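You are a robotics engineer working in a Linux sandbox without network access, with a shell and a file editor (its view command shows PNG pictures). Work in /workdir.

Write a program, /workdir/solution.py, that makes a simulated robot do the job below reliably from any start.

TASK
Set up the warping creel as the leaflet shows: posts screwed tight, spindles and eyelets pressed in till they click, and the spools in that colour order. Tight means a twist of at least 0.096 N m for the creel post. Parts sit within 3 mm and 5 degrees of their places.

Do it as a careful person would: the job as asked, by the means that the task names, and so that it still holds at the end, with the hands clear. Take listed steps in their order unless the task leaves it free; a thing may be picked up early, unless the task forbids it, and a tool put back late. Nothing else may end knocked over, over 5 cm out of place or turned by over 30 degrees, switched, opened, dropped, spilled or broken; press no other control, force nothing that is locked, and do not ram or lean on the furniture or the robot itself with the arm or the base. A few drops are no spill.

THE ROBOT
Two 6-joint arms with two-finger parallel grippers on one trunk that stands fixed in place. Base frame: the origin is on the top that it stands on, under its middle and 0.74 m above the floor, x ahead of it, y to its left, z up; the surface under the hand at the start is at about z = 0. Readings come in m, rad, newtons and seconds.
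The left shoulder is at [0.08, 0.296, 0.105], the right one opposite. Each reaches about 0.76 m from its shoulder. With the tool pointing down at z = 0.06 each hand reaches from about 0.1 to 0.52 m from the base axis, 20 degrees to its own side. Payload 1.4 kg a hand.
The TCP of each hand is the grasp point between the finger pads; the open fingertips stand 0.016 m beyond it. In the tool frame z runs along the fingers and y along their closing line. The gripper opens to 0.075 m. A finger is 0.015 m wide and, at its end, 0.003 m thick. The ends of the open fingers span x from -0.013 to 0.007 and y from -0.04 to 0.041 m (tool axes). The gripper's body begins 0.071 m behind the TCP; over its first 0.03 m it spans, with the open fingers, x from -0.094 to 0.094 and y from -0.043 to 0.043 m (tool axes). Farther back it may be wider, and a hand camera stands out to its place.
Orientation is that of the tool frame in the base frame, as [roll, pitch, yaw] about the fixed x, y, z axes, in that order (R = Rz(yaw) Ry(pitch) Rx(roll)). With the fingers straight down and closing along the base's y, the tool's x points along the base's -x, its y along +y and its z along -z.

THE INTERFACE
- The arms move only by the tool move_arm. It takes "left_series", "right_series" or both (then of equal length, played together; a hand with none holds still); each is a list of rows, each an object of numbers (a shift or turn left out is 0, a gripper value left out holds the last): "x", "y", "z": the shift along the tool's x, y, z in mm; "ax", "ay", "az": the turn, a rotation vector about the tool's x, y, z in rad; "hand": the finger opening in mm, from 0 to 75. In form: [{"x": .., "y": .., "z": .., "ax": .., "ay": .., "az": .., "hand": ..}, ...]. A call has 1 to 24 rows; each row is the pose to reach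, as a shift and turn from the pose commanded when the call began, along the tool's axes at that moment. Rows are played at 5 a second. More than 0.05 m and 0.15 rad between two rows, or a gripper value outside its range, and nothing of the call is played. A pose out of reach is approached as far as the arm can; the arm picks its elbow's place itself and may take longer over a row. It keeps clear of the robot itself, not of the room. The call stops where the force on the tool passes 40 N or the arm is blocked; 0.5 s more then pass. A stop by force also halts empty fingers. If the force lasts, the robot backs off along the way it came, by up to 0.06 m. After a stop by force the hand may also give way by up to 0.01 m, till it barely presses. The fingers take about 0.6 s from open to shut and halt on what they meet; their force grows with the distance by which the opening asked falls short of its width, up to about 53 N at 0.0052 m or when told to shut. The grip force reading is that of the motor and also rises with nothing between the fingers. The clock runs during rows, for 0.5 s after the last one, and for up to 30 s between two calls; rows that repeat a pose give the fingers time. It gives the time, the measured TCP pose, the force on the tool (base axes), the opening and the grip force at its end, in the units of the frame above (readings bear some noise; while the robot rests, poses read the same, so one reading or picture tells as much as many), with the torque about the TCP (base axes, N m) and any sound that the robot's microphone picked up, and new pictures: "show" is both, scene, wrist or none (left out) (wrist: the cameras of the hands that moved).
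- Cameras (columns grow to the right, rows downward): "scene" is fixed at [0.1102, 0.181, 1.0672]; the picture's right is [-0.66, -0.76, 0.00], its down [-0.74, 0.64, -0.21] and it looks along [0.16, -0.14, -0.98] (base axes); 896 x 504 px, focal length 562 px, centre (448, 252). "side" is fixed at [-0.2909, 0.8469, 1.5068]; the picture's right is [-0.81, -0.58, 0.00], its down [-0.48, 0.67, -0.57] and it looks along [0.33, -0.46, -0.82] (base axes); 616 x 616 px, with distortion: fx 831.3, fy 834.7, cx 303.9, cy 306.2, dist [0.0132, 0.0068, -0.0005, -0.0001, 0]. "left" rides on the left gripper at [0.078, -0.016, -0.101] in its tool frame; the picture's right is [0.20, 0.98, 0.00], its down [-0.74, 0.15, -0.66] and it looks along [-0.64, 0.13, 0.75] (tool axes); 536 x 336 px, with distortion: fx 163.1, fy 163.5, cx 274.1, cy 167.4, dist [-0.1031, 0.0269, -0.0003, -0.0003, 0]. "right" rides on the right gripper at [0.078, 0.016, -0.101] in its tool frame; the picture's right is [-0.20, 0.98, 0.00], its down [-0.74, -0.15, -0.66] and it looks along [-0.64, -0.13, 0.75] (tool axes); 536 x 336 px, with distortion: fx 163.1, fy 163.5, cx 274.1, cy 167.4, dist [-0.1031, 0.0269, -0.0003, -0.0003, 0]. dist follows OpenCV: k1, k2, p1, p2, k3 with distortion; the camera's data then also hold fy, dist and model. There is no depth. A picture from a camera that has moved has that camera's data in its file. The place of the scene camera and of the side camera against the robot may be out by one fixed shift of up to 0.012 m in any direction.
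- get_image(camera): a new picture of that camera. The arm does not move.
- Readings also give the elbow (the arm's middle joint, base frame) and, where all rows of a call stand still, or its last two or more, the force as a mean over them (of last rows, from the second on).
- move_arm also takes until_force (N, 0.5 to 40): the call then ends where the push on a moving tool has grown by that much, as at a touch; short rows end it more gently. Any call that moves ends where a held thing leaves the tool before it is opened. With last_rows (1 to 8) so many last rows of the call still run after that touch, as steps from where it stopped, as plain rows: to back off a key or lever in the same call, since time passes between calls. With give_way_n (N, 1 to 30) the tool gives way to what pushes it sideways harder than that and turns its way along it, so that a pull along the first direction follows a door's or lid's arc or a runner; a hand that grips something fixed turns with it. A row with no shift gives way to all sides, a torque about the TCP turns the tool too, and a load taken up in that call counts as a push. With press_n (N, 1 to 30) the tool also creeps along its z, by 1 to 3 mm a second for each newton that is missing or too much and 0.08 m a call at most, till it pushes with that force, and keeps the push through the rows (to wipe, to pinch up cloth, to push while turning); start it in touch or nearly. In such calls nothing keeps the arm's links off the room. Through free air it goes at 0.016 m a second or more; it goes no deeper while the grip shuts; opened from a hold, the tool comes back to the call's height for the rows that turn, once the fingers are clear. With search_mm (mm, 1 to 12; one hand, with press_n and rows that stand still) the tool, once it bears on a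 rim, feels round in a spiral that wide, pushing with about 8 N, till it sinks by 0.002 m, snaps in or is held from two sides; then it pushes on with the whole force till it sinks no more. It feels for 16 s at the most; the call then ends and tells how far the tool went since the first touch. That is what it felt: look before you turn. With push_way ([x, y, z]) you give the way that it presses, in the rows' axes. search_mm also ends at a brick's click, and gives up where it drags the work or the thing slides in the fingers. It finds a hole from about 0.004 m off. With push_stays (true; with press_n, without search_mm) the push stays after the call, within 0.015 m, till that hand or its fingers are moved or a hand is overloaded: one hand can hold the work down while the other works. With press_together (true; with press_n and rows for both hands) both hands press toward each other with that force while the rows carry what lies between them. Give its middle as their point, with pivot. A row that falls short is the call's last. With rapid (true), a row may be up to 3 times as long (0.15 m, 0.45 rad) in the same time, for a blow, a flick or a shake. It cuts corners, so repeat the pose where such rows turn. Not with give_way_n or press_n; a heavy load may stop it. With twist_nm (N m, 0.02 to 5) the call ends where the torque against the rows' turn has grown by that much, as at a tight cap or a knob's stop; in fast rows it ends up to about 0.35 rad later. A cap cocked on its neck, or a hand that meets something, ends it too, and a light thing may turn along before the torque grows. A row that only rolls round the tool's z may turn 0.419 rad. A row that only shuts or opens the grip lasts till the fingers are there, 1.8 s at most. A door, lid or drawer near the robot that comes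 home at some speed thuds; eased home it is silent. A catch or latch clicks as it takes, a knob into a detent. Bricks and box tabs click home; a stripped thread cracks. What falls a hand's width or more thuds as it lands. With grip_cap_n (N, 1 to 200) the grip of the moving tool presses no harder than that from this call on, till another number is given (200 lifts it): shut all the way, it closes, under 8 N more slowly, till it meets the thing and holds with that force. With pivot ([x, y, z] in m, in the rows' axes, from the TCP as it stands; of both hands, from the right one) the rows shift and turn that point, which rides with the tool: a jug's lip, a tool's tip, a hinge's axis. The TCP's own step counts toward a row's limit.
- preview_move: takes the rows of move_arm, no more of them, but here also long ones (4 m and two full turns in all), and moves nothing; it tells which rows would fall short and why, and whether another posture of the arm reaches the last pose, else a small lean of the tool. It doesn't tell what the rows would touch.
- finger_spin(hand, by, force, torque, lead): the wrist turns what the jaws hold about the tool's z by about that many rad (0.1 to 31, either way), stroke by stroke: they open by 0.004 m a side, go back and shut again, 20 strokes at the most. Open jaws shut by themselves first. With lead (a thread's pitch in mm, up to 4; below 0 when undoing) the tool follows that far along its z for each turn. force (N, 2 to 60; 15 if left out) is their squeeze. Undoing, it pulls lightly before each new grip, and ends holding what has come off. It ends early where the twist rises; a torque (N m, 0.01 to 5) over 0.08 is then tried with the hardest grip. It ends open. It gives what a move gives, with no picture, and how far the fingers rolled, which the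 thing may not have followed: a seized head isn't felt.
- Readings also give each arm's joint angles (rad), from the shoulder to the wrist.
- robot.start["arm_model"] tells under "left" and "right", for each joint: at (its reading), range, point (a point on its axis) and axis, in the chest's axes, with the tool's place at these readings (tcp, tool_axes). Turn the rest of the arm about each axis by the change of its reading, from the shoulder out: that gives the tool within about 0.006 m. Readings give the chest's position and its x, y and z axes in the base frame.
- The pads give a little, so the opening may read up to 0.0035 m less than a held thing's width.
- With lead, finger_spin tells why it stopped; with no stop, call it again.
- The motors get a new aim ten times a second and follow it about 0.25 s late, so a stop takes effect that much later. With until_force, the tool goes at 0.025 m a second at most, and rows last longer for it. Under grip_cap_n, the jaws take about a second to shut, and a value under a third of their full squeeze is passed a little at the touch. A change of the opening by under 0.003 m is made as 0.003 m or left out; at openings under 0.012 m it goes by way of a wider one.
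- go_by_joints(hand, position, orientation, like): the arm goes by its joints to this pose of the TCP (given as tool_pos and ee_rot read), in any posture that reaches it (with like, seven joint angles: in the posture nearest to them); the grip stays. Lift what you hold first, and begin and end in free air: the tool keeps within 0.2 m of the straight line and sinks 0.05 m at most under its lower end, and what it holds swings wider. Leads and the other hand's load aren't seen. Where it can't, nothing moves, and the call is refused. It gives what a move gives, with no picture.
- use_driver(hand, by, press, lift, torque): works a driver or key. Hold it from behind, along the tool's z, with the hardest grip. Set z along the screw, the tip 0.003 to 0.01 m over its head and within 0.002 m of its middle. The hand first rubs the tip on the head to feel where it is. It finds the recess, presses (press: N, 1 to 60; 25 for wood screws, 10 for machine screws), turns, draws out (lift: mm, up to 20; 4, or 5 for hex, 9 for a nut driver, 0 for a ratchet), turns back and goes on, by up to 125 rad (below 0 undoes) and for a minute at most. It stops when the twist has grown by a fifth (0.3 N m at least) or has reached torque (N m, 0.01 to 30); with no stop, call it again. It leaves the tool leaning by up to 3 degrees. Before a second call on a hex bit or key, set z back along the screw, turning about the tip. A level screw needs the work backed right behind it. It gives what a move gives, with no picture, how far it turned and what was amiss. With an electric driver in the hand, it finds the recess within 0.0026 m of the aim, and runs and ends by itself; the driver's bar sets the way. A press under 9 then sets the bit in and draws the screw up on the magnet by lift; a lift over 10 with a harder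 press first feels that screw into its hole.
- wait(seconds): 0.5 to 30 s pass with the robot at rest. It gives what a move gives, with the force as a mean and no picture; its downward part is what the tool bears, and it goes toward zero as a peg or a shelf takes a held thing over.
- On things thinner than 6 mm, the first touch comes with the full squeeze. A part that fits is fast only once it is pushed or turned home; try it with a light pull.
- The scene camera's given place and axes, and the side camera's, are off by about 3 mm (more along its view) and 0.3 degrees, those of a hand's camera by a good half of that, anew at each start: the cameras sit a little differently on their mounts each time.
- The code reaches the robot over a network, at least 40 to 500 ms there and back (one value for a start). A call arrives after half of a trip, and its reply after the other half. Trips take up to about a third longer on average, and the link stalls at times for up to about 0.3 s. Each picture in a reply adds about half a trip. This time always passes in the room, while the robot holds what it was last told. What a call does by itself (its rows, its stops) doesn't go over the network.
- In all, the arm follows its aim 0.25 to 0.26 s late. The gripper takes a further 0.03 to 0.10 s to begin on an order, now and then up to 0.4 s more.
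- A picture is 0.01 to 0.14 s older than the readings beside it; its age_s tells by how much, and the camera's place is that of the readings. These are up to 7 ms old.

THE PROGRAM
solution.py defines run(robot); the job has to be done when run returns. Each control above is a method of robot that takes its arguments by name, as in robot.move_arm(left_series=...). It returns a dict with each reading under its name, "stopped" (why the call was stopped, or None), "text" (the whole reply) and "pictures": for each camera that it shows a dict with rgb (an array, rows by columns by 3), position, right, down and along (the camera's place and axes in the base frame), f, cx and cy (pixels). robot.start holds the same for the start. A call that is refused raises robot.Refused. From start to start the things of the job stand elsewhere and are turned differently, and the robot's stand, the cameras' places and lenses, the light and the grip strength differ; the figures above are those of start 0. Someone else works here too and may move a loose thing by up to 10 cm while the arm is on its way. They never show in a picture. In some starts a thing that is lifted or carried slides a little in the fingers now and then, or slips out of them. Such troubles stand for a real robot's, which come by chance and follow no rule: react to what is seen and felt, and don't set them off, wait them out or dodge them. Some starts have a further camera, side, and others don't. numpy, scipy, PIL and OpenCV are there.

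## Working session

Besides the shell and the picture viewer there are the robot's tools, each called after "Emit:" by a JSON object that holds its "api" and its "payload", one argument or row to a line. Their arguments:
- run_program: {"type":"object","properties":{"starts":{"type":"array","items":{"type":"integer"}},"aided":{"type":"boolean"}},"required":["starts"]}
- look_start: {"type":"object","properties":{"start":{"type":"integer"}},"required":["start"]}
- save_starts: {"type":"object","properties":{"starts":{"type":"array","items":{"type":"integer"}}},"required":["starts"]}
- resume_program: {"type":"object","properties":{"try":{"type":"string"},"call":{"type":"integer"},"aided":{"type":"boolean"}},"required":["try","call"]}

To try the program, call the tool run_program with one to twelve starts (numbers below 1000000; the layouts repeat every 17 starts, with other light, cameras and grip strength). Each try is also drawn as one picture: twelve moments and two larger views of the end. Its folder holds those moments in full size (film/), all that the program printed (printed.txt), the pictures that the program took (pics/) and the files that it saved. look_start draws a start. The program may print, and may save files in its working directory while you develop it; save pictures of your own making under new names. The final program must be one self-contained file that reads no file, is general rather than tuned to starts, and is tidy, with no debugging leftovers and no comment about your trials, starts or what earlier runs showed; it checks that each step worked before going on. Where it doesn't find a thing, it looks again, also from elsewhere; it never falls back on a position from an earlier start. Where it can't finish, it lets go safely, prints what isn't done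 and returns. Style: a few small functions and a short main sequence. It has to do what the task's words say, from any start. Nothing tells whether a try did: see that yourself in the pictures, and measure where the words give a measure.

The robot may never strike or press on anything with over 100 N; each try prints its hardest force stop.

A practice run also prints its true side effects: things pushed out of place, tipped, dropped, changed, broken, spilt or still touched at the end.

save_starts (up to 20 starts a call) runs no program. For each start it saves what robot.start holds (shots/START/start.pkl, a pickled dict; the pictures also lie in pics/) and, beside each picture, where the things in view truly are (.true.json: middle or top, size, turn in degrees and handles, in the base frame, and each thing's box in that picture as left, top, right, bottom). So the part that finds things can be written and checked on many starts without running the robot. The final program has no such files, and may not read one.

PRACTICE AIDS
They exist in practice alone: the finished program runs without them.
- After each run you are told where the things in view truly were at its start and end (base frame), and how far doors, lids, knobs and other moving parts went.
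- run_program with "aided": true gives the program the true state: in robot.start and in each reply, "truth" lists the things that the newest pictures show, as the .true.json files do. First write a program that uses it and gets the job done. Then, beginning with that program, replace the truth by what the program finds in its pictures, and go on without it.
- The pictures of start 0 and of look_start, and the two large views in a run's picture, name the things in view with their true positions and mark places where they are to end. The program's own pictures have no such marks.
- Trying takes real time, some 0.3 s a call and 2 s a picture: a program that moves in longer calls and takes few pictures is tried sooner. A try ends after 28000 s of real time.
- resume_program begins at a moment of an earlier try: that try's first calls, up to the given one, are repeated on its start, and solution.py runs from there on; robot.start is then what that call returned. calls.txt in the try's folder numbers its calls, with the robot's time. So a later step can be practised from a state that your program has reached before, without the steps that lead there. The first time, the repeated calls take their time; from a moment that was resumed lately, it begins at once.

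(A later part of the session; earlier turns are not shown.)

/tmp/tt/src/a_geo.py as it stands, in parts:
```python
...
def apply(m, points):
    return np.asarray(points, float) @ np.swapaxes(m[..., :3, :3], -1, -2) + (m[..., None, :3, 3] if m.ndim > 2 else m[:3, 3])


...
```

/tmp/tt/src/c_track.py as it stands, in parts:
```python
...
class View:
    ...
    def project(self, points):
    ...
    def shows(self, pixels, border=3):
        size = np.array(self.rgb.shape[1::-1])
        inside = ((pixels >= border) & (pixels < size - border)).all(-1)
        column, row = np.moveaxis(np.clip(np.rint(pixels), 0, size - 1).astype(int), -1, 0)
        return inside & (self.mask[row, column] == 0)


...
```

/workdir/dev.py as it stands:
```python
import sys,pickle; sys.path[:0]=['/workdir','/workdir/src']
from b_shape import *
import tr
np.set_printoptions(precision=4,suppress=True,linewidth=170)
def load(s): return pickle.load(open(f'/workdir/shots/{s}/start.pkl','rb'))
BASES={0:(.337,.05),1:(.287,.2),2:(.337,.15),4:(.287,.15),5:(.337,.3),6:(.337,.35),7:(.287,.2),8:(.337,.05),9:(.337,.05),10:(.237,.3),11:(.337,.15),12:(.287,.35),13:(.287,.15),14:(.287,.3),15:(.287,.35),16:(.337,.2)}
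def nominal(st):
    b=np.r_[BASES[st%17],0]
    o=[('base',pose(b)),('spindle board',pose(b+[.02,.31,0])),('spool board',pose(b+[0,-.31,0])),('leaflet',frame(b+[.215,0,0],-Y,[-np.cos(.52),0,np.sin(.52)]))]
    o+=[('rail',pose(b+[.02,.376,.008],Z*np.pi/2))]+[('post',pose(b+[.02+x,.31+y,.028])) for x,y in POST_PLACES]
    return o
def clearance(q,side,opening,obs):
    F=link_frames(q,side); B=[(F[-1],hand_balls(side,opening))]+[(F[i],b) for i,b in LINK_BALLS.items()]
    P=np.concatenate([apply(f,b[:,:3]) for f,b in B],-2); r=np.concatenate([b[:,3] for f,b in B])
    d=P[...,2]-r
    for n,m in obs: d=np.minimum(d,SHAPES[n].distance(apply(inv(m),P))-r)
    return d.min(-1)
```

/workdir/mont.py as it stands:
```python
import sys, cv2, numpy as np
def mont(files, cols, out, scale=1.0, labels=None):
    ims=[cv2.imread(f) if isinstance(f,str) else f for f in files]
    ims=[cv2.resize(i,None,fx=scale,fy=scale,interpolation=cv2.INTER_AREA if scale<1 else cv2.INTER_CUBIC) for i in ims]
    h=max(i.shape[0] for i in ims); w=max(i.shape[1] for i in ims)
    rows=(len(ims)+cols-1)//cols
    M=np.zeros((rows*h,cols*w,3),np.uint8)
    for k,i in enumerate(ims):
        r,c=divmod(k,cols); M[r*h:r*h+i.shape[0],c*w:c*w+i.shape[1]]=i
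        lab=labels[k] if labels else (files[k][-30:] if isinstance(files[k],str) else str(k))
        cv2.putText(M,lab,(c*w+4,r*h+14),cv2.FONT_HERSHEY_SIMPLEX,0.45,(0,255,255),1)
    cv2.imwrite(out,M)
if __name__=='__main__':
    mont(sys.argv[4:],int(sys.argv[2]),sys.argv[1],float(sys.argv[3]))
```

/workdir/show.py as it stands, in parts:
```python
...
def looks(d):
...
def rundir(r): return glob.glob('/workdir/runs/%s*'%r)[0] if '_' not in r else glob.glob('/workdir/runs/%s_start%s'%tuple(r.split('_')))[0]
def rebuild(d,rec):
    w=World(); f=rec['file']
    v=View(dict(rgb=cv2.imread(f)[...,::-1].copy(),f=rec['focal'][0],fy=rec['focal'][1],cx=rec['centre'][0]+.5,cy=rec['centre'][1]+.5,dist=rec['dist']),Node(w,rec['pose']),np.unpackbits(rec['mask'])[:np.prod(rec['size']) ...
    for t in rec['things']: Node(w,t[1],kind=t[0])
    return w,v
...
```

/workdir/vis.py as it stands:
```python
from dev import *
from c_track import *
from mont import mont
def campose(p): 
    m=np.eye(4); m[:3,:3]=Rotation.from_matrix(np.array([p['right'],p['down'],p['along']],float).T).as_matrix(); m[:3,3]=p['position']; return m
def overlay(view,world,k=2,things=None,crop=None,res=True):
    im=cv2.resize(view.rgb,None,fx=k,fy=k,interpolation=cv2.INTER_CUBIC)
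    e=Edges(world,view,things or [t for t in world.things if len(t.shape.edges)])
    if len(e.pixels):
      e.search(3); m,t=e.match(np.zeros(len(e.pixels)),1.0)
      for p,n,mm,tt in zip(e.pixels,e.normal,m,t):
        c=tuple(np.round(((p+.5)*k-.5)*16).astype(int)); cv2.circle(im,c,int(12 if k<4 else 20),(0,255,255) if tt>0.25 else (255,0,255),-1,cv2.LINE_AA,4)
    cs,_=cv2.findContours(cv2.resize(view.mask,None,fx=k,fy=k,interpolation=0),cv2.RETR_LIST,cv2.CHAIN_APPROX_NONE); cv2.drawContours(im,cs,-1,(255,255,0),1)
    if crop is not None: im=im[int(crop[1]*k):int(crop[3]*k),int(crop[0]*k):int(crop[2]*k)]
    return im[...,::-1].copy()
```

```bash
cd /workdir; cat src/g_look.py src/i_main.py devrun.py
```

```text
from f_grasp import *

# ---------------------------------------------------------------- looking

FIXTURES = ('base', 'spindle board', 'spool board')
PARTS = ('rail', 'post', 'post', *COLOURS, *['spindle'] * 4, *['eyelet'] * 4)
LOST = -4
PARKED = np.array([1, -0.6, 0, 1.4, 0, 0])
# Where the leaflet draws the spools, from left to right, in two of its panels.
DRAWN = np.array([[(0, -0.1256 - 0.0168 * i, 0.203 - 0.0025 * i), (0, -0.0234 - 0.0172 * i, 0.0685 - 0.0023 * i)] for i in range(4)])


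class Snag(Exception):
    """A step didn't work out."""


def need(condition, complaint):
    if not condition:
        raise Snag(complaint)


def log(*words):  # dev
    print(*words, flush=True)  # dev


class Shop(World):
    """The robot and the things of the job."""

    def __init__(self, robot):
        super().__init__()
        self.robot, self.rng, self.bare = robot, np.random.default_rng(0), np.zeros(GRID.shape[:2], bool)
        self.arms = [Arm(self, robot, side) for side in SHOULDER]
        self.scene = Node(self, picture_pose(robot.start['pictures']['scene']), spread(7, 7, 7, 0.3, 0.3, 0.5))
        for kind, place in (('mast', 0 * X), ('unseen', 0 * X), *(('foot', at * [1, 1, 0]) for at in SHOULDER.values())):
            Node(self, pose(place), kind=kind)
        for kind in (*FIXTURES, 'label', 'leaflet', 'wall', *PARTS):
            Node(self, kind=kind)
        self.base = self['base']

    def __getitem__(self, kind):
        return next(node for node in self.nodes if node.kind == kind)

    def missing(self, kind):
        return [node for node in self.nodes if node.kind == kind and not node.known]

    def loose(self, kinds=PARTS):
        return [thing for thing in self.things if thing.kind in kinds and thing.parent is None]

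    def look(self, arm=None, picture=None):
        """Take a picture with a hand's camera, else the scene camera, and bring the model into line with it."""
        name = arm.side if arm else 'scene'
        view = View(picture or self.robot.get_image(camera=name)['pictures'][name], arm.camera if arm else self.scene)
        for each in self.arms:
            view.hide(np.c_[each.balls(each.q)])
        things = [thing for thing in self.seen if thing.kind != 'leaflet' or self['unseen'].known]
        view.tally = self.fit(view, things) if things else {}
        if view.fitted:
            self.bare |= bare_table(view)
            for thing, (expected, shown) in view.tally.items():
                thing.trust = min(thing.trust + shown - 0.17 * expected, 2)
        if arm:
            view.camera = None
        return view


def park(arm):
    """Fold the arm up out of the way; tells whether it got there."""
    goal = PARKED * np.r_[np.sign(SHOULDER[arm.side][1]), np.ones(5)]
    return norm(goal - arm.q) < 0.1 or travel(arm, goal) or travel(arm, goal * np.r_[0, np.ones(5)])


def turn_of(arm):
    """Make room for this arm."""
    park(arm.other)
    return arm


def view_of(shop, point, distance, arm=None, views=()):
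    """Views (one or none) of a point by a hand's camera, if possible from another side than these views."""
    arms = [arm] if arm else sorted(shop.arms, key=lambda arm: norm(point - SHOULDER[arm.side]))
    for more, arm in itertools.product((0, 0.05, 0.1, 0.2), arms):
        if norm(point - SHOULDER[arm.side]) < 0.8:
            for q in viewpoints(turn_of(arm), point, distance + more, [view.pose[:3, 3] for view in views])[:2]:
                if travel(arm, q, 0.075):
                    return [view for view in [shop.look(arm)] if view.fitted or not shop.base.known]
    return []


def middle(thing):
    return apply(thing.pose, thing.shape.bounds.mean(0))


def settle(thing, where, size):
    """Put a thing at rest at a pose that is good to about size mm and degrees."""
    flat = spread(1, 1, 0, 0, 0, 0.4) if thing.shape.boxes else spread(1, 1, 0.2, 0.3, 0.3, 0)
    centre = pose(apply(where, thing.shape.bounds.mean(0)))
    thing.place(where, size * (flat if where[2, 2] > 0.9995 else spread(1, 1, 0.7, 1, 1, 1)), axes=centre)


def locate(shop, kind, views):
    """Put the missing things of a kind where these views show them."""
    search = views and shop.missing(kind) and Search(shop, [view.follow() for view in views], kind)
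    for thing in shop.missing(kind) if search else []:
        where, expected, shown = search.best()
        log('   locate', kind, where[:3, 3] / MM, where[:3, 2], '%.0f %.2f' % (shown, shown / (expected + 1e-9)))
        if shown < max(0.32 * expected, 12 if kind == 'eyelet' else 20):
            break
        settle(thing, where, 2)
        for view in views:
            shop.fit(view, [thing])
        settle(thing, thing.pose, 1.2)


def hunt(shop, kind, near, views, enough=1):
    """Look round a place, ever wider, till enough loose things of a kind are known."""
    for i in range(12):
        locate(shop, kind, views)
        if len(shop.loose([kind])) >= enough:
            return
        for turn in (2.4 * i, 2.4 * i + np.pi):
            spot = np.clip(near + 0.11 * np.sqrt(i + 0.4) * heading(turn), [0.1, -0.55, 0], [0.5, 0.85, 0])
            views = views + view_of(shop, spot, 0.24)
        views = [view for view in views if not view.camera][-6:] + [shop.look()]
    raise Snag('no %s is to be seen' % kind)


def shades(shop, views, points):
    """The mean colour of each row of points, by the views that show them; NaN if none does."""
    total, count = 0, 0
    for view in views:
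        pixels, sight = view.follow().project(points), points - view.pose[:3, 3]
        depth, away = shop.cast(view.pose[:3, 3], unit(sight).reshape(-1, 3))[0].reshape(sight.shape[:2]), norm(sight, axis=2)
        weight = (view.shows(pixels) * (depth > away - 5 * MM) * (view.focal[0] / away) ** 2)[..., None]
        total, count = total + (weight * view.sample(view.balanced(), pixels)).sum(1), count + weight.sum(1)
    return total / np.where(count > 0, count, np.nan)


def find_front(shop, views):
    """Turn the model of the base so that its label lies where the views show it."""
    label = SHAPES['label'].edges[:, :3] * [0.5, 0.9, 1] + SHAPES['label'].bounds.mean(0) * [0.5, 0, 0]
    front, back = shades(shop, views, apply(shop.base.pose, [label, label * [-1, 1, 1]]))[:, 2]
    log('   front', front, back)
    need(abs(front - back) > 0.2, "the base's label is not to be seen")
    shop.base.place(shop.base.pose @ about_z(np.pi * (back > front)), np.zeros(6))
    shop['label'].place(shop.base.pose, np.zeros(6), shop.base)


def read_leaflet(shop, views):
    """The colours of the spools, from left to right, as the leaflet draws them."""
    points = apply(shop['leaflet'].pose, (DRAWN[:, :, None] + Z * np.array([[-3], [0], [3]]) * MM).reshape(4, -1, 3))
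    for _ in range(5):
        tints = chroma(shades(shop, views, points))
        tints -= tints.mean(0)
        fits = sorted((np.sum(unit(tints.ravel()) * TINTS[[COLOUR[name] for name in order]].ravel()), order)
                      for order in itertools.permutations(COLOURS))
        log('   leaflet', fits[-1], fits[-2][0])
        if fits[-1][0] > 1.02 * fits[-2][0] > 1:
            return fits[-1][1]
        views = views + view_of(shop, points.mean((0, 1)), 0.3, views=views)
    raise Snag('the leaflet cannot be read')


def survey(shop):
    """Find the fixtures and the tall parts from high above; gives the order of the colours."""
    views = [shop.look(picture=shop.robot.start['pictures']['scene'])]
    for arm in shop.arms:
        arm.play(arm.sweep(arm.q, arm.q - [0, 0.55, 0, 0, 0, 0]), rest=0)
    for arm in shop.arms:
        park(arm)
    views.append(shop.look())
    for kind in FIXTURES:
        hunt(shop, kind, np.array([0.3, 0.15, 0]), views)
    shop.forget(shop.base, 0, np.zeros(6))
    for arm in shop.arms[::-1]:
        board = min((middle(shop[kind]) for kind in FIXTURES[1:]), key=lambda at: -at[1] * SHOULDER[arm.side][1])
        for share in (0.55, 0.1, 1.1):
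            views += view_of(shop, share * board + (1 - share) * middle(shop.base), 0.36, arm, views[-1:])
    find_front(shop, views)
    for kind in ('leaflet', 'rail', 'post', *COLOURS):
        hunt(shop, kind, home(shop, kind), views, PARTS.count(kind) or 1)
    locate(shop, 'spindle', views)
    sheet = shop['leaflet'].pose
    shop['wall'].place(frame(sheet[:3, 3], sheet[:3, 0], Z), np.zeros(6))
    order = read_leaflet(shop, views)
    shop['unseen'].known = False
    return order


def home(shop, kind):
    """Where things of a kind are first looked for."""
    if kind == 'leaflet':
        return apply(shop.base.pose, 0.2 * X)
    return middle(shop['spool board' if kind in (*COLOURS, 'eyelet') else 'spindle board'])


def catch_up(shop, views):
    """Find those things again that the pictures no longer show at their places."""
    for thing in shop.loose((*FIXTURES, *PARTS)):
        if thing.trust < LOST:
            log('   lost', thing.kind, thing.trust)
            before, count, thing.known = thing.pose, len(shop.loose([thing.kind])), False
            views = [view for view in views if not view.camera] + [shop.look()]
            hunt(shop, thing.kind, before[:3, 3], views, 0 if thing.kind in ('spindle', 'eyelet') else count)
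            if thing is shop.base and thing.pose[:3, 0] @ before[:3, 0] < 0:
                settle(thing, thing.pose @ about_z(np.pi), 1.2)


def covered(thing):
    """Whether another loose thing lies on this one."""
    balls = thing.shape.balls
    raised = apply(thing.pose, balls[:, :3]) + Z * np.array([8, 16, 24])[:, None, None] * MM
    return solid_gap([other for other in thing.world.loose() if other is not thing], raised, balls[:, 3]).min() < -2 * MM


def fetch(shop, kind):
    """A loose thing of a kind that lies free, just seen from close by."""
    for _ in range(8):
        if not shop.loose([kind]):
            lost = shop.missing(kind)[0]
            hunt(shop, kind, middle(lost) if lost.pose[:3, 3].any() else home(shop, kind), [shop.look()])
        thing = min(shop.loose([kind]), key=lambda thing: (covered(thing), thing.tries))
        spot, views = middle(thing), []
        for _ in range(2):
            views += view_of(shop, spot, 0.19, views=views)
        if views and kind in ('spindle', 'eyelet'):
            thing.known = False
            locate(shop, kind, views)
        catch_up(shop, views)
        near = [other for other in shop.loose([kind]) if norm(middle(other) - spot) < 0.02]
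        if views and near and not covered(near[0]):
            return near[0]
        thing.tries += 1
    raise Snag('no %s can be made out' % kind)
from h_skill import *

# ---------------------------------------------------------------- the job


def run(robot):
    shop, seats = Shop(robot), []
    try:
        seats = seats_of(shop.base, survey(shop))
        for seat in seats:
            mount(shop, seat)
        print('The creel is set up.')
    except Snag as snag:
        print('Not finished, as %s. Still to be mounted: %s.' % (snag, ', '.join(s.kind for s in seats if not s.done) or 'all parts'))
    finally:
        clear_hands(shop)
"""dev only: runs the job with logging and checkpoints"""
import os; os.environ['OMP_NUM_THREADS']='1'; os.environ['OPENBLAS_NUM_THREADS']='1'
import sys,pickle,time,traceback,shutil
if not os.path.exists('src'): shutil.copytree('/workdir/src','src',ignore=shutil.ignore_patterns('__pycache__'))
sys.path[:0]=[os.path.abspath('src'),'/workdir']
from i_main import *
import g_look,h_skill
cv2.setNumThreads(1)
np.set_printoptions(precision=1,suppress=True,linewidth=170)
def extra(r): return [l[:160] for l in r['text'].split('\n') if l.strip() and not l.startswith(('t:','left_','right_','chest','left joints','right joints','stops so far'))]
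class Rec:
    now=None
    def __init__(s,robot): s.real=robot; s.start=robot.start; s.n=0; s.t=0; s.last=None; Rec.now=s
    def __getstate__(s): return dict(n=s.n,t=s.t,start=None,last=None)
    def __getattr__(s,k):
        if k.startswith('__') or k=='real': raise AttributeError(k)
        f=getattr(s.real,k)
        def g(**kw):
            s.n+=1; r=s.last=f(**kw); s.t=r.get('t',s.t); e=extra(r) if k!='get_image' else []
            if e: log('   !!',e)
            return r
        return g
def log(*w): print('%4d %4.0f'%(Rec.now.n,Rec.now.t),*w,flush=True)
g_look.log=h_skill.log=log
_look=Shop.look
def look(shop,arm=None,picture=None):
    before=[(t.kind,t.pose) for t in shop.seen]
    v=_look(shop,arm,picture); R=Rec.now
    rec=dict(n=R.n,name=arm.side if arm else 'scene',pose=v.pose,focal=v.focal,centre=v.centre,dist=v.dist,mask=np.packbits(v.mask>0),size=v.mask.shape,fitted=v.fitted,
      things=[(t.kind,t.pose,t.trust,v.tally.get(t),t.parent.__class__.__name__ if t.parent is None else (t.parent.kind or 'hand')) for t in shop.seen],before=before,
      hands=[(a.hand.pose,a.opening,a.q) for a in shop.arms],truth=(R.last or {}).get('truth'))
    with open('looks.pkl','ab') as f: pickle.dump(rec,f)
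    if not v.fitted and v.tally: log('   unfitted look',rec['name'])
    return v
Shop.look=look; View.fitted=False
def save(name,shop,seats):
    pickle.dump((shop,seats),open('ck%s.pkl'%name,'wb')); log('CHECKPOINT',name,'cpu %.0f'%time.process_time())
def load(path):
    shop,seats=pickle.load(open(path,'rb'))
    for t in shop.nodes:
        if t.kind: t.shape=SHAPES[t.kind]
    return shop,seats
def job(robot,resume=None,upto=99,skip=()):
    seats=[]
    if resume:
        shop,seats=load('/workdir/runs/'+resume); shop.robot.real=robot; Rec.now=shop.robot
    else: shop=Shop(Rec(robot))
    try:
        if not resume: seats=seats_of(shop.base,survey(shop)); save('s',shop,seats)
        for i,seat in enumerate(seats[:upto]):
            if not seat.done and i not in skip: mount(shop,seat); save(i,shop,seats)
        log('ALL DONE')
    except Exception:
        traceback.print_exc(file=sys.stdout); save('x',shop,seats)
    clear_hands(shop); log('end cpu %.0f'%time.process_time())
```

```bash
cd /workdir; cat src/h_skill.py; cat show.py cmp.py d12.py
```

```text
from g_look import *

# ---------------------------------------------------------------- handling the parts

SLIDE = spread(2.5, 0.1, 2.5, 0.1, 2.5, 0.1)
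TIGHT, PUSHES = 0.14, (8, 14, 19, 24, 28, 32, 35)


class Seat:
    """The place of a part on the part in another seat."""

    def __init__(self, kind, on, place, turn=0.0, part=None):
        self.kind, self.on, self.local, self.part, self.done = kind, on, pose(place, Z * turn), part, False

    def at(self, height=0.0):
        return self.on.part.pose @ self.local @ pose(Z * height)


def holds_width(arm, kind):
    return abs(arm.opening - GRIPS[kind].width + 1.3 * MM) < 2.7 * MM


def loosen(arm):
    """Allow that the held thing may have slid between the pads."""
    arm.world.doubt(arm.held, SLIDE, arm.hand.pose)


def take(shop, thing, grasp):
    """Pick a thing up and lift it clear."""
    arm, kind = turn_of(grasp.arm), thing.kind
    start = stand_off(arm, thing.pose @ grasp.turn @ grasp.hold, grasp.opening)
    need(travel(arm, arm.posture(start), grasp.opening), 'there is no way to the ' + kind)
    shop.look(arm)
    need(min(other.trust for other in shop.loose()) > LOST, 'things have moved')
    need(arm.move(thing.pose @ grasp.turn @ grasp.hold, 7 * MM), 'the hand stopped short of the ' + kind)
    arm.grip(0, GRIPS[kind].force)
    log('   gripped %.1f' % (arm.opening / MM), twist(inv(thing.pose @ grasp.turn @ grasp.hold) @ arm.hand.pose) / spread(*[1] * 6))
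    need(holds_width(arm, kind), 'the fingers missed the ' + kind)
    hand, flat = arm.hand.pose, np.array([1, 0, 1])
    held = inv(hand) @ thing.pose @ grasp.turn
    held = frame(held[:3, 3] * flat, held[:3, 0] * flat, held[:3, 2] * flat)
    thing.place(hand @ held, spread(1, 0.4, 1, 0.5, 2, 0.5), arm.hand, hand)
    arm.held = thing
    need(arm.move(pose(Z * LIFT) @ hand, 5 * MM) and holds_width(arm, kind), 'the %s did not come up' % kind)
    shop.look(arm)


def let_go(arm, where, sigma, parent=None):
    """Open the fingers, with the thing coming to rest at a pose, and draw the hand back."""
    thing, grip = arm.held, GRIPS[arm.held.kind]
    arm.grip(grip.width + 0.7 * grip.spare)
    arm.held = None
    thing.place(where, sigma, parent)
    arm.world.look(arm)
    arm.move(stand_off(arm, arm.hand.pose, arm.opening), 7 * MM)


def put_down(shop, arm, places):
    """Put the held thing down at the easiest of these resting places."""
    thing = arm.held
    merit, turns = rate(arm, thing, places, inv(thing.local)[None], step=180 if GRIPS[thing.kind].tilt else 20, least=-2 * MM)
    i = (merit[:, 0] - 5 * norm(places[:, :3, 3] - thing.pose[:3, 3], axis=1)).argmax()
    place = places[i] @ turns[i, 0]
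    need(np.isfinite(merit[i, 0]) and travel(arm, arm.posture(pose(Z * 0.02) @ place @ inv(thing.local))),
         'there is no way to put the %s down' % thing.kind)
    shop.look(arm)
    need(arm.move(place @ inv(thing.local), 5 * MM), 'the %s was not put down' % thing.kind)
    let_go(arm, pose(thing.pose[:3, 3] * [1, 1, 0] - place[:3, 3] * [1, 1, 0]) @ place, spread(2, 2, 2, 2, 2, 2))


class Fitting:
    """Guides the part in an arm's fingers into its seat, while the other hand's camera watches from the side."""

    def __init__(self, arm, seat):
        self.arm, self.seat, self.part, self.grip, self.shop = arm, seat, arm.held, GRIPS[seat.kind], arm.world
        merit, turns = rate_at_seat(arm, self.part, seat, inv(self.part.local)[None], least=-2 * MM)
        need(np.isfinite(merit[0]), 'the %s is held awry' % seat.kind)
        self.turn, tips = turns[0], np.outer(POST_ROW, X) if seat.kind == 'rail' else [Z * self.part.shape.bounds[0, 2]]
        self.tips = np.array(sorted(tips, key=lambda tip: norm(apply(self.part.local, tip))))
        self.aims = np.tile(Z * (self.grip.entry + HOVER), (len(tips), 1))

    def homes(self):
        return apply(self.seat.at() @ self.turn, self.tips)

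    def offsets(self):
        """Where each tip of the part is against its home."""
        return apply(self.part.pose, self.tips) - self.homes()

    def tool(self):
        """The tool pose that puts the tips at their aims."""
        centre = self.homes().mean(0)
        levers = self.homes() - centre
        turn = np.cross(levers, self.aims).sum(0) / (np.square(levers).sum() + 1e-9)
        return pose(centre + self.aims.mean(0), turn) @ pose(-centre) @ self.seat.at() @ self.turn @ inv(self.part.local)

    def go(self, k, height, aside=0, step=4 * MM):
        self.aims[k] = Z * height + aside
        need(self.arm.move(self.tool(), step) and holds_width(self.arm, self.seat.kind), 'the %s met something' % self.seat.kind)

    def look(self):
        for arm in self.shop.arms:
            self.shop.look(arm)
        need(self.part.trust > LOST, 'the %s is not to be seen in the hand' % self.seat.kind)

    def enter(self, k):
        """Lower one tip into its hole, trying again a little aside while it lands on the rim."""
        entry, drift, other = self.grip.entry, np.zeros(3), self.arm.other
        any(travel(other, q, 0.075) for distance in (0.16, 0.22, 0.3, 0.4) for q in
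            viewpoints(other, self.homes()[k] + entry * Z, distance, [self.arm.camera.pose[:3, 3]], 0.6)[:2])
        for attempt in range(12):
            loosen(self.arm)
            self.look()
            aside = heading(2.4 * attempt) * np.clip(0.35 * (attempt - 1), 0, 2.5) * MM
            log('   hover', k, attempt, self.offsets()[k] / MM, 'in hand', twist(self.part.local) / spread(*[1] * 6))
            self.go(k, entry + 4 * MM, aside - drift)
            self.shop.look(other)
            log('   near', self.offsets()[k] / MM)
            self.go(k, entry - 5 * MM, aside - drift, 3 * MM)
            felt = self.offsets()[k]
            loosen(self.arm)
            self.look()
            log('   peck', felt / MM, 'seen', self.offsets()[k] / MM, self.arm.force)
            if self.offsets()[k, 2] < entry - 2.5 * MM and norm(self.offsets()[k, :2]) < 3 * MM:
                self.aims[k, :2] = 0
                return
            drift += 0.5 * (felt - aside) * [1, 1, 0]
            self.go(k, entry + HOVER, aside - drift, 6 * MM)
        raise Snag('the %s does not go in' % self.seat.kind)

    def run(self):
        need(travel(self.arm, self.arm.posture(self.tool())), 'there is no way to the seat of the ' + self.seat.kind)
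        for k in range(len(self.tips)):
            self.enter(k)
        if self.seat.kind in COLOURS:
            park(self.arm.other)
        self.go(slice(None), self.grip.release - MM, step=5 * MM)
        log('   down', self.offsets() / MM, self.arm.force)
        need((self.offsets()[:, 2] < self.grip.entry - 4 * MM).all(), 'the %s sticks' % self.seat.kind)
        self.seat.part = self.part
        let_go(self.arm, self.seat.at(self.grip.release - MM), spread(0.3, 0.3, 2, 0.5, 0.5, 0), self.seat.on.part)
        self.shop.look(self.arm.other)
        log('   seated', twist(inv(self.seat.at()) @ self.part.pose) / spread(*[1] * 6), self.part.trust)


def drag(arm, q):
    """Play a stroke; gives the mean torque about the post that it took."""
    torques = []
    for part in np.array_split(np.arange(1, len(q)), 2):
        need(arm.play(q[part], rest=0), 'the post could not be turned')
        torques.append(STIFFNESS * arm.strain @ (q[part[-1]] - q[part[-1] - 1]) / (6.5 * DEG))
        log('      %.2f j6 %.2f Tz %.2f' % (torques[-1], arm.strain[5] * 10, arm.reply[arm.side + '_wrist_torque'][2]))
    return np.mean(torques)


def screw(shop, seat):
    """Turn a post stroke by stroke till the fingers, with a squeeze that twists well enough, twice slip on it."""
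    post = seat.part
    arm, hold = turning_hold(post)
    q = stroke(turn_of(arm), post, hold)
    need(len(q) > 6 and travel(arm, arm.posture(stand_off(arm, arm.tool(q[0]), 0.04)), 0.04), 'there is no way to turn the post')
    shop.look(arm)
    need(post.trust > LOST and arm.move(arm.tool(stroke(arm, post, hold)[0]), 7 * MM), 'the post is not within reach')
    turned, slips = 0, 0
    while slips < 2 and turned < 6:
        q = stroke(arm, post, hold)
        need(arm.play(q[:1]) and arm.grip(0, GRIPS['post'].force) and holds_width(arm, 'post'), 'the fingers missed the post')
        torque = drag(arm, q)
        arm.grip(0.036)
        torque -= drag(arm, q[::-1])
        turned, slips = turned + (len(q) - 1) * 6.5 / 360, (slips + 1) * (torque > TIGHT and turned > 4)
        shop.forget(post, 1, spread(0, 0, 0.6, 0, 0, 0))
        shop.look(arm)
        log('   stroke %.2f torque %.2f' % (turned, torque), twist(inv(seat.at()) @ post.pose) / spread(*[1] * 6))
    arm.move(stand_off(arm, arm.hand.pose, arm.opening), 7 * MM)
    log('TIGHT?', slips)


def press(shop, seat):
    """Bear down on a part with the shut fingertips, ever harder, till it clicks."""
    part = seat.part
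    top = Z * part.shape.bounds[1, 2]
    options = sorted((option for arm in shop.arms for option in push_poses(arm, apply(part.pose, top), PUSHES[-1])), key=lambda o: o[0])
    for _, arm, tool in options[:5]:
        if travel(turn_of(arm), arm.posture(pose(apply(part.pose, top) + 0.014 * Z) @ tool), 0):
            break
    else:
        raise Snag('there is no way to press the ' + seat.kind)
    arm.grip(0, 30)
    for height in (5 * MM, -2 * MM):
        shop.look(arm)
        need(part.trust > LOST and arm.move(pose(apply(part.pose, top) + height * Z) @ tool, 3 * MM), 'the %s is not within reach' % seat.kind)
    q, clicks = arm.q, arm.clicks
    give = yielding(arm, q, apply(part.pose, top))
    log('   press', arm.side, 'lean %.0f' % (np.arccos(-tool[2, 2]) / DEG), give * 30 / DEG)
    for force in PUSHES:
        if not arm.steer([forward(q + force * give, arm.side)] * 2) or arm.clicks > clicks:
            break
        log('    push', force, arm.force, (arm.q - q) / DEG)
    arm.steer([forward(q + share * force * give, arm.side) for share in (0.6, 0.3, 0, 0)])
    arm.move(pose(apply(part.pose, top) + 0.014 * Z) @ tool, 5 * MM)
    need(arm.clicks > clicks, 'the %s did not click' % seat.kind)


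def bring(shop, seat):
    """Fetch a part and set it into its seat; if no one grasp will do for that, put it down in between."""
    for _ in range(4):
        thing = fetch(shop, seat.kind)
        grasp, rest = plan(thing, seat)
        thing.tries += 1
        need(grasp, 'the %s cannot be grasped' % seat.kind)
        log(' ', seat.kind, middle(thing) / MM, grasp.arm.side, 'merit %.1f' % grasp.merit, twist(grasp.hold) / spread(*[1] * 6), 'rest' if rest is not None else '')
        take(shop, thing, grasp)
        if rest is None:
            return Fitting(grasp.arm, seat).run()
        put_down(shop, grasp.arm, rest[None])
        thing.tries = -1
    raise Snag('the %s cannot be brought to its seat' % seat.kind)


def free_hands(shop):
    """Get both hands empty and clear of things."""
    for arm in shop.arms:
        thing = arm.held
        if thing and holds_width(arm, thing.kind):
            arm.move(pose(Z * 0.015) @ arm.hand.pose, 5 * MM)
            put_down(shop, turn_of(arm), resting_places(thing))
        elif thing:
            thing.place(thing.pose, np.zeros(6))
            arm.held, thing.known = None, False
        if clearance(arm, arm.q[None]) < 0.01:
            arm.grip(min(arm.opening + 0.008, 0.075))
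            arm.move(stand_off(arm, arm.hand.pose, arm.opening), 7 * MM)


def mount(shop, seat):
    """Fill a seat and make its part fast, with fresh tries after snags."""
    for attempt in range(6):
        try:
            if attempt:
                free_hands(shop)
                catch_up(shop, [])
            if seat.part is None:
                bring(shop, seat)
            if seat.kind in FASTENING:
                FASTENING[seat.kind](shop, seat)
            seat.part.place(seat.at(), spread(0.2, 0.2, 0.3, 0.15, 0.15, 0), seat.on.part)
            seat.done = True
            return
        except Snag as snag:
            log('SNAG', snag)
            complaint = snag
    raise complaint


FASTENING = {'post': screw, 'spindle': press, 'eyelet': press}


def seats_of(base, colours):
    """The seats of the creel, in the order of the leaflet."""
    base = Seat('base', None, (0, 0, 0), part=base)
    posts = [Seat('post', base, (0, y, BASE_TOP)) for y in POST_ROW]
    spindles = [Seat('spindle', base, (0, y, BASE_TOP)) for y in ROW]
    spools = [Seat(colour, spindle, (0, 0, 0.005)) for colour, spindle in zip(colours, spindles)]
    rail = Seat('rail', base, (0, 0, BASE_TOP + POST_HEIGHT), 90 * DEG)
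    return [*posts, *spindles, *spools, rail, *(Seat('eyelet', rail, (x, 0, RAIL_HEIGHT)) for x in ROW)]


def clear_hands(shop):
    """Put down what is still held and fold both arms away."""
    try:
        free_hands(shop)
    except Snag as snag:
        print('A hand is not free, as %s.' % snag)
    for arm in shop.arms * 2:
        park(arm)
"""show.py RUN call... [-z kind] : overlays of recorded looks"""
import sys,glob,pickle; sys.path[:0]=['/workdir','/workdir/src']
from c_track import *
from vis import overlay
from mont import mont
def looks(d):
    out=[]
    with open(d+'/looks.pkl','rb') as f:
        while True:
            try: out.append(pickle.load(f))
            except EOFError: break
    fs=sorted((f for f in glob.glob(d+'/pics/*.png') if not f.split('/')[-1].startswith('000')),key=lambda f:int(f.split('/')[-1].split('_')[0]))
    real=[r for r in out if r['n']>0]
    for r,f in zip(real[::-1],fs[::-1]): r['file']=f
    for r in out: r.setdefault('file',d+'/pics/000_scene.png')
    return out
def rundir(r): return glob.glob('/workdir/runs/%s*'%r)[0] if '_' not in r else glob.glob('/workdir/runs/%s_start%s'%tuple(r.split('_')))[0]
def rebuild(d,rec):
    w=World(); f=rec['file']
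    v=View(dict(rgb=cv2.imread(f)[...,::-1].copy(),f=rec['focal'][0],fy=rec['focal'][1],cx=rec['centre'][0]+.5,cy=rec['centre'][1]+.5,dist=rec['dist']),Node(w,rec['pose']),np.unpackbits(rec['mask'])[:np.prod(rec['size'])].reshape(rec['size']))
    for t in rec['things']: Node(w,t[1],kind=t[0])
    return w,v
if __name__=='__main__':
    a=sys.argv[1:]; opt={}
    for k in('-z','-k','-c','-r','-w'):
        if k in a: i=a.index(k); opt[k]=a[i+1]; del a[i:i+2]
    d=rundir(a[0]); L=looks(d); want=[]
    for x in a[1:]:
        lo,hi=(x.split('-')*2)[:2] if '-' in x else (x,x); want+=[r for r in L if int(lo)<=r['n']<=int(hi)]
    ims=[]
    for r in want:
        w,v=rebuild(d,r); k=float(opt.get('-k',1.5 if r['name']!='scene' else .9)); crop=None
        if '-z' in opt:
            z=opt['-z']
            if ',' in z: p=np.array(list(map(float,z.split(','))))/1000
            else: p=[apply(t[1],Z*SHAPES[t[0]].bounds[0,2]) for t in r['things'] if t[4]=='hand'][0]
            c=v.project(p); h=int(opt.get('-w',45)); c=np.clip(c,h,np.array(r['size'][::-1])-h); crop=[*(c-h),*(c+h)]; k=float(opt.get('-k',4))
        ims.append(overlay(v,w,k,crop=crop))
        if '-r' in opt: im=cv2.resize(v.rgb,None,fx=k,fy=k,interpolation=cv2.INTER_CUBIC)[...,::-1]; ims[-1]=im if crop is None else im[int(crop[1]*k):int(crop[3]*k),int(crop[0]*k):int(crop[2]*k)]
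        print(r['n'],r['name'],r['fitted'],' '.join('%s:%.0f/%.0f'%(t[0][:3],t[3][1],t[3][0]) for t in r['things'] if t[3] is not None and t[3][0]>3))
    mont(ims,int(opt.get('-c',4 if '-z' in opt else 2)),'/workdir/v/m.png',labels=['%d %s'%(r['n'],r['name']) for r in want])
"""cmp.py RUN lo-hi : held thing, estimate against truth, relative to the base"""
from show import *
np.set_printoptions(precision=1,suppress=True,linewidth=170)
NAME={'post':('creel post',.076),'spindle':('creel spindle',.0375),'eyelet':('guide eyelet',-.001),'rail':('guide rail',.01),**dict.fromkeys(('blue','red','white','yellow'),('warp spool',.036))}
d=rundir(sys.argv[1]); lo,hi=map(int,sys.argv[2].split('-')); B=None
for r in looks(d):
    T=r['truth'] or []
    for t in T:
        if t['name']=='creel base': B=pose(np.array(t['centre'])*[1,1,0],Z*(t['yaw']+90)*DEG)
    if not lo<=r['n']<=hi: continue
    b=[t[1] for t in r['things'] if t[0]=='base'][0]; o='%d %s %s'%(r['n'],r['name'][0],'' if r['fitted'] else 'UNFIT')
    for t in r['things']:
        if t[4]=='hand' and B is not None:
            name,h=NAME[t[0]]; c=apply(inv(b)@t[1],Z*h); U=[u for u in T if u['name']==name]
            if U:
                u=min(U,key=lambda u:norm(apply(inv(B),u['centre'])-c)); o+=' %s est %s err %s tilt est %.1f true %s'%(t[0],c/MM,(c-apply(inv(B),u['centre']))/MM,np.arccos(t[1][2,2])/DEG,u['tilt'])
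    print(o)
"""offline: detect with recorded views, then plan the whole job"""
import sys,pickle,time; sys.path[:0]=['/workdir','/workdir/src']
from h_skill import *
import g_look,dev
np.set_printoptions(precision=2,suppress=True,linewidth=170)
def shop_of(n):
    import os
    f='data/shop%d.pkl'%n
    class R: start=dev.load(n)
    if os.path.exists(f):
        s=pickle.load(open(f,'rb'))
        for t in s.nodes:
            if t.kind: t.shape=SHAPES[t.kind]
        for a in s.arms: a.clicks=0
        return s
    w,T,V=pickle.load(open('data/w%d.pkl'%n,'rb')); s=Shop(R)
    for k in FIXTURES: s[k].place(T[k].local,np.zeros(6))
    for a,b in zip(s.arms,[x for x in w.nodes if isinstance(x,Arm)]): a.error=b.error; a.q=PARKED*np.r_[np.sign(SHOULDER[a.side][1]),np.ones(5)]; a.shift(0); a.robot=None
    s.bare=np.any([bare_table(v) for v in V],0); find_front(s,V); lg=g_look.log; g_look.log=lambda*a:0
    for k in('leaflet','rail','post',*COLOURS,'spindle','eyelet'): locate(s,k,V)
    g_look.log=lg
    sheet=s['leaflet'].pose; s['wall'].place(frame(sheet[:3,3],sheet[:3,0],Z),np.zeros(6)); s['unseen'].known=False
    g_look.view_of=lambda*a,**k:[]
    try: read_leaflet(s,V[:8])
    except Snag: pass
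    s.robot=None; pickle.dump(s,open(f,'wb')); return s
def desc(g): 
    p=apply(g.hold,[PAD,0,.008])*1000
    return '%s m%.1f x%.0f h%.0f l%.0f o%.0f'%(g.arm.side[0],g.merit,p[0],p[2],np.degrees(np.arctan2(-g.hold[0,2],-g.hold[2,2])),g.opening*1000)
if __name__=='__main__':
  KINDS=sys.argv.pop(1).split(',')
  for n in map(int,sys.argv[1:]):
    s=shop_of(n); B=s.base.pose; out=[]; print('layout',n,B[:2,3],[k for k in PARTS if s.missing(k)]); t0=time.time()
    for seat in seats_of(s.base,('blue','white','red','yellow')):
        kind=seat.kind; L=s.loose([kind]); o=kind[:2]+':'
        if not L: t=s.missing(kind)[0]; o+=' -'
        elif kind in KINDS:
          t=min(L,key=covered)
          for hop in range(3):
            g,rest=plan(t,seat)
            if g is None: o+=' NONE'; break
            o+=' '+desc(g)
            if rest is None:
                if kind=='rail': o+=' roll %.0f'%(rate_at_seat(g.arm,t,seat,g.hold[None])[1][0][2,1]/DEG)
                break
            o+=' >'; t.place(rest,np.zeros(6))
        else: t=L[0]
        t.place(seat.at(),np.zeros(6),seat.on.part); seat.part=t
        if kind=='post': a,h=turning_hold(t); o+=' %s %d %s'%(a.side[0],len(stroke(a,t,h)),desc(Grasp(0,a,h,0,0)))
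        if kind in('spindle','eyelet'):
            P=sorted((p for a in s.arms for p in push_poses(a,apply(t.pose,Z*t.shape.bounds[1,2]),35)),key=lambda p:p[0])
            o+=' P %s l%.0f c%.0f'%(P[0][1].side[0],np.arccos(-P[0][2][2,2])/DEG,(P[0][0]-.1*P[0][2][2,2])/DEG) if P else ' NOPUSH'
        if kind in KINDS: out.append(o)
    print('   '+' | '.join(out),'%.0fs'%(time.time()-t0),flush=True)
```

View /workdir/v/m.png

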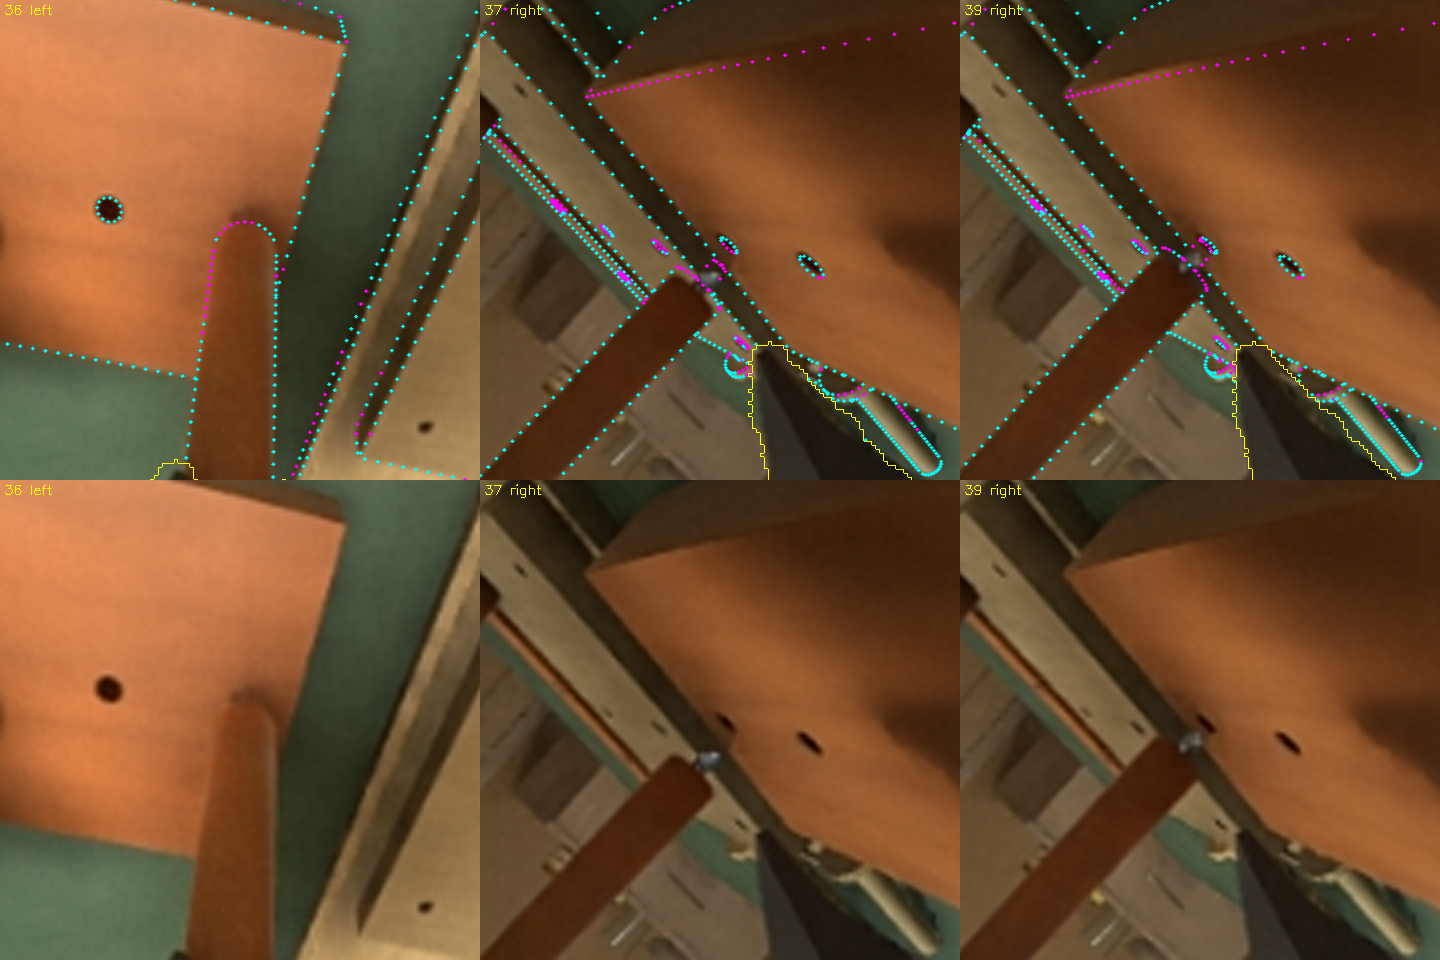

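```bash
cd /workdir; cat vis.py; ls runs; ls -la --time-style=full-iso runs/017_start34 | head -30; tail -5 runs/017_start34/calls.txt | cut -c1-300; cat last.sh
```

```text
from dev import *
from c_track import *
from mont import mont
def campose(p): 
    m=np.eye(4); m[:3,:3]=Rotation.from_matrix(np.array([p['right'],p['down'],p['along']],float).T).as_matrix(); m[:3,3]=p['position']; return m
def overlay(view,world,k=2,things=None,crop=None,res=True):
    im=cv2.resize(view.rgb,None,fx=k,fy=k,interpolation=cv2.INTER_CUBIC)
    e=Edges(world,view,things or [t for t in world.things if len(t.shape.edges)])
    if len(e.pixels):
      e.search(3); m,t=e.match(np.zeros(len(e.pixels)),1.0)
      for p,n,mm,tt in zip(e.pixels,e.normal,m,t):
        c=tuple(np.round(((p+.5)*k-.5)*16).astype(int)); cv2.circle(im,c,int(12 if k<4 else 20),(0,255,255) if tt>0.25 else (255,0,255),-1,cv2.LINE_AA,4)
    cs,_=cv2.findContours(cv2.resize(view.mask,None,fx=k,fy=k,interpolation=0),cv2.RETR_LIST,cv2.CHAIN_APPROX_NONE); cv2.drawContours(im,cs,-1,(255,255,0),1)
    if crop is not None: im=im[int(crop[1]*k):int(crop[3]*k),int(crop[0]*k):int(crop[2]*k)]
    return im[...,::-1].copy()
002_start2
003_start2
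004_start13
004_start6
005_start6
006_start13
007_start13
008_start13
009_start13
010_start13
011_start13
012_start13
013_start13
014_start13
015_start17
015_start18
015_start19
015_start21
016_start22
016_start23
016_start24
016_start25
016_start26
016_start27
016_start28
016_start29
016_start31
016_start32
016_start33
017_start34
017_start39
017_start40
017_start45
018_start34
total 7888
drwxr-xr-x  5 agent agent    4096 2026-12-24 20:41:50.311833047 +0000 .
drwxr-xr-x 36 agent agent    4096 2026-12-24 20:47:19.099848765 +0000 ..
-rw-r--r--  1 agent agent    7046 1970-01-01 00:00:00.000000000 +0000 calls.txt
-rw-r--r--  1 agent agent  892617 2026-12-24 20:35:27.340811061 +0000 ck0.pkl
-rw-r--r--  1 agent agent  892605 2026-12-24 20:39:04.901218641 +0000 ck1.pkl
-rw-r--r--  1 agent agent  895479 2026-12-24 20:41:21.859996255 +0000 ck2.pkl
-rw-r--r--  1 agent agent  890015 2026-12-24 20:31:54.820046681 +0000 cks.pkl
drwxr-xr-x  2 agent agent    4096 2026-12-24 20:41:50.147833039 +0000 film
-rw-r--r--  1 agent agent 1576091 1970-01-01 00:00:00.000000000 +0000 film.png
-rw-r--r--  1 agent agent 2873091 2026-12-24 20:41:16.195831416 +0000 looks.pkl
drwxr-xr-x  2 agent agent    4096 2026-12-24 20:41:15.861096926 +0000 pics
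-rw-r--r--  1 agent agent    8860 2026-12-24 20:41:24.143831796 +0000 printed.txt
-rw-r--r--  1 agent agent      93 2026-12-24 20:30:12.502806087 +0000 solution.py
drwxr-xr-x  3 agent agent    4096 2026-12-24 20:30:12.935124511 +0000 src
334 788.4 s move_arm
335 789.5 s move_arm
336 790.9 s move_arm
337 792.3 s move_arm
338 796.9 s move_arm
#!/bin/bash
# print the newest run's printed.txt without look lines
cut -c1-${W:-220} $(ls -d /workdir/runs/* | tail -1)/printed.txt | grep -v '^  look'
```

```bash
cd /workdir; export OMP_NUM_THREADS=1; cat > e3.py <<'E'
from show import *
out=[]
for run in ('017_34','017_39','017_40'):
    d=rundir(run)
    for r in looks(d):
        if r['name']=='scene' or not r['fitted']: continue
        B=[t[1] for t in r['things'] if t[0]=='base']
        if not B: continue
        for sx in(-1,1):
          for sy in(-1,1):
            p=apply(B[0],[sx*.06,sy*.16,.028]); out.append((norm(p-r['pose'][:3,3]),run,r,p))
out.sort(key=lambda o:o[0]); ims=[]; used=[]; labels=[]
for dist,run,r,p in out:
    if any(u[0]==run and norm(u[1]-r['pose'][:3,3])<.03 for u in used): continue
    w,v=rebuild(rundir(run),r); c=v.project(p)
    if not v.shows(c[None],35)[0]: continue
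    used.append((run,r['pose'][:3,3])); h=35; crop=[*(c-h),*(c+h)]; k=5
    ims.append(overlay(v,w,k,crop=crop)); im=cv2.resize(v.rgb,None,fx=k,fy=k,interpolation=cv2.INTER_CUBIC)[...,::-1]; ims.append(im[int(crop[1]*k):int(crop[3]*k),int(crop[0]*k):int(crop[2]*k)])
    labels+=['%s %d %.0f'%(run,r['n'],dist*1000),'']
    if len(ims)==12: break
mont(ims,4,'v/m.png',labels=labels)
E
python3 e3.py && echo ok
```

```text
ok
```

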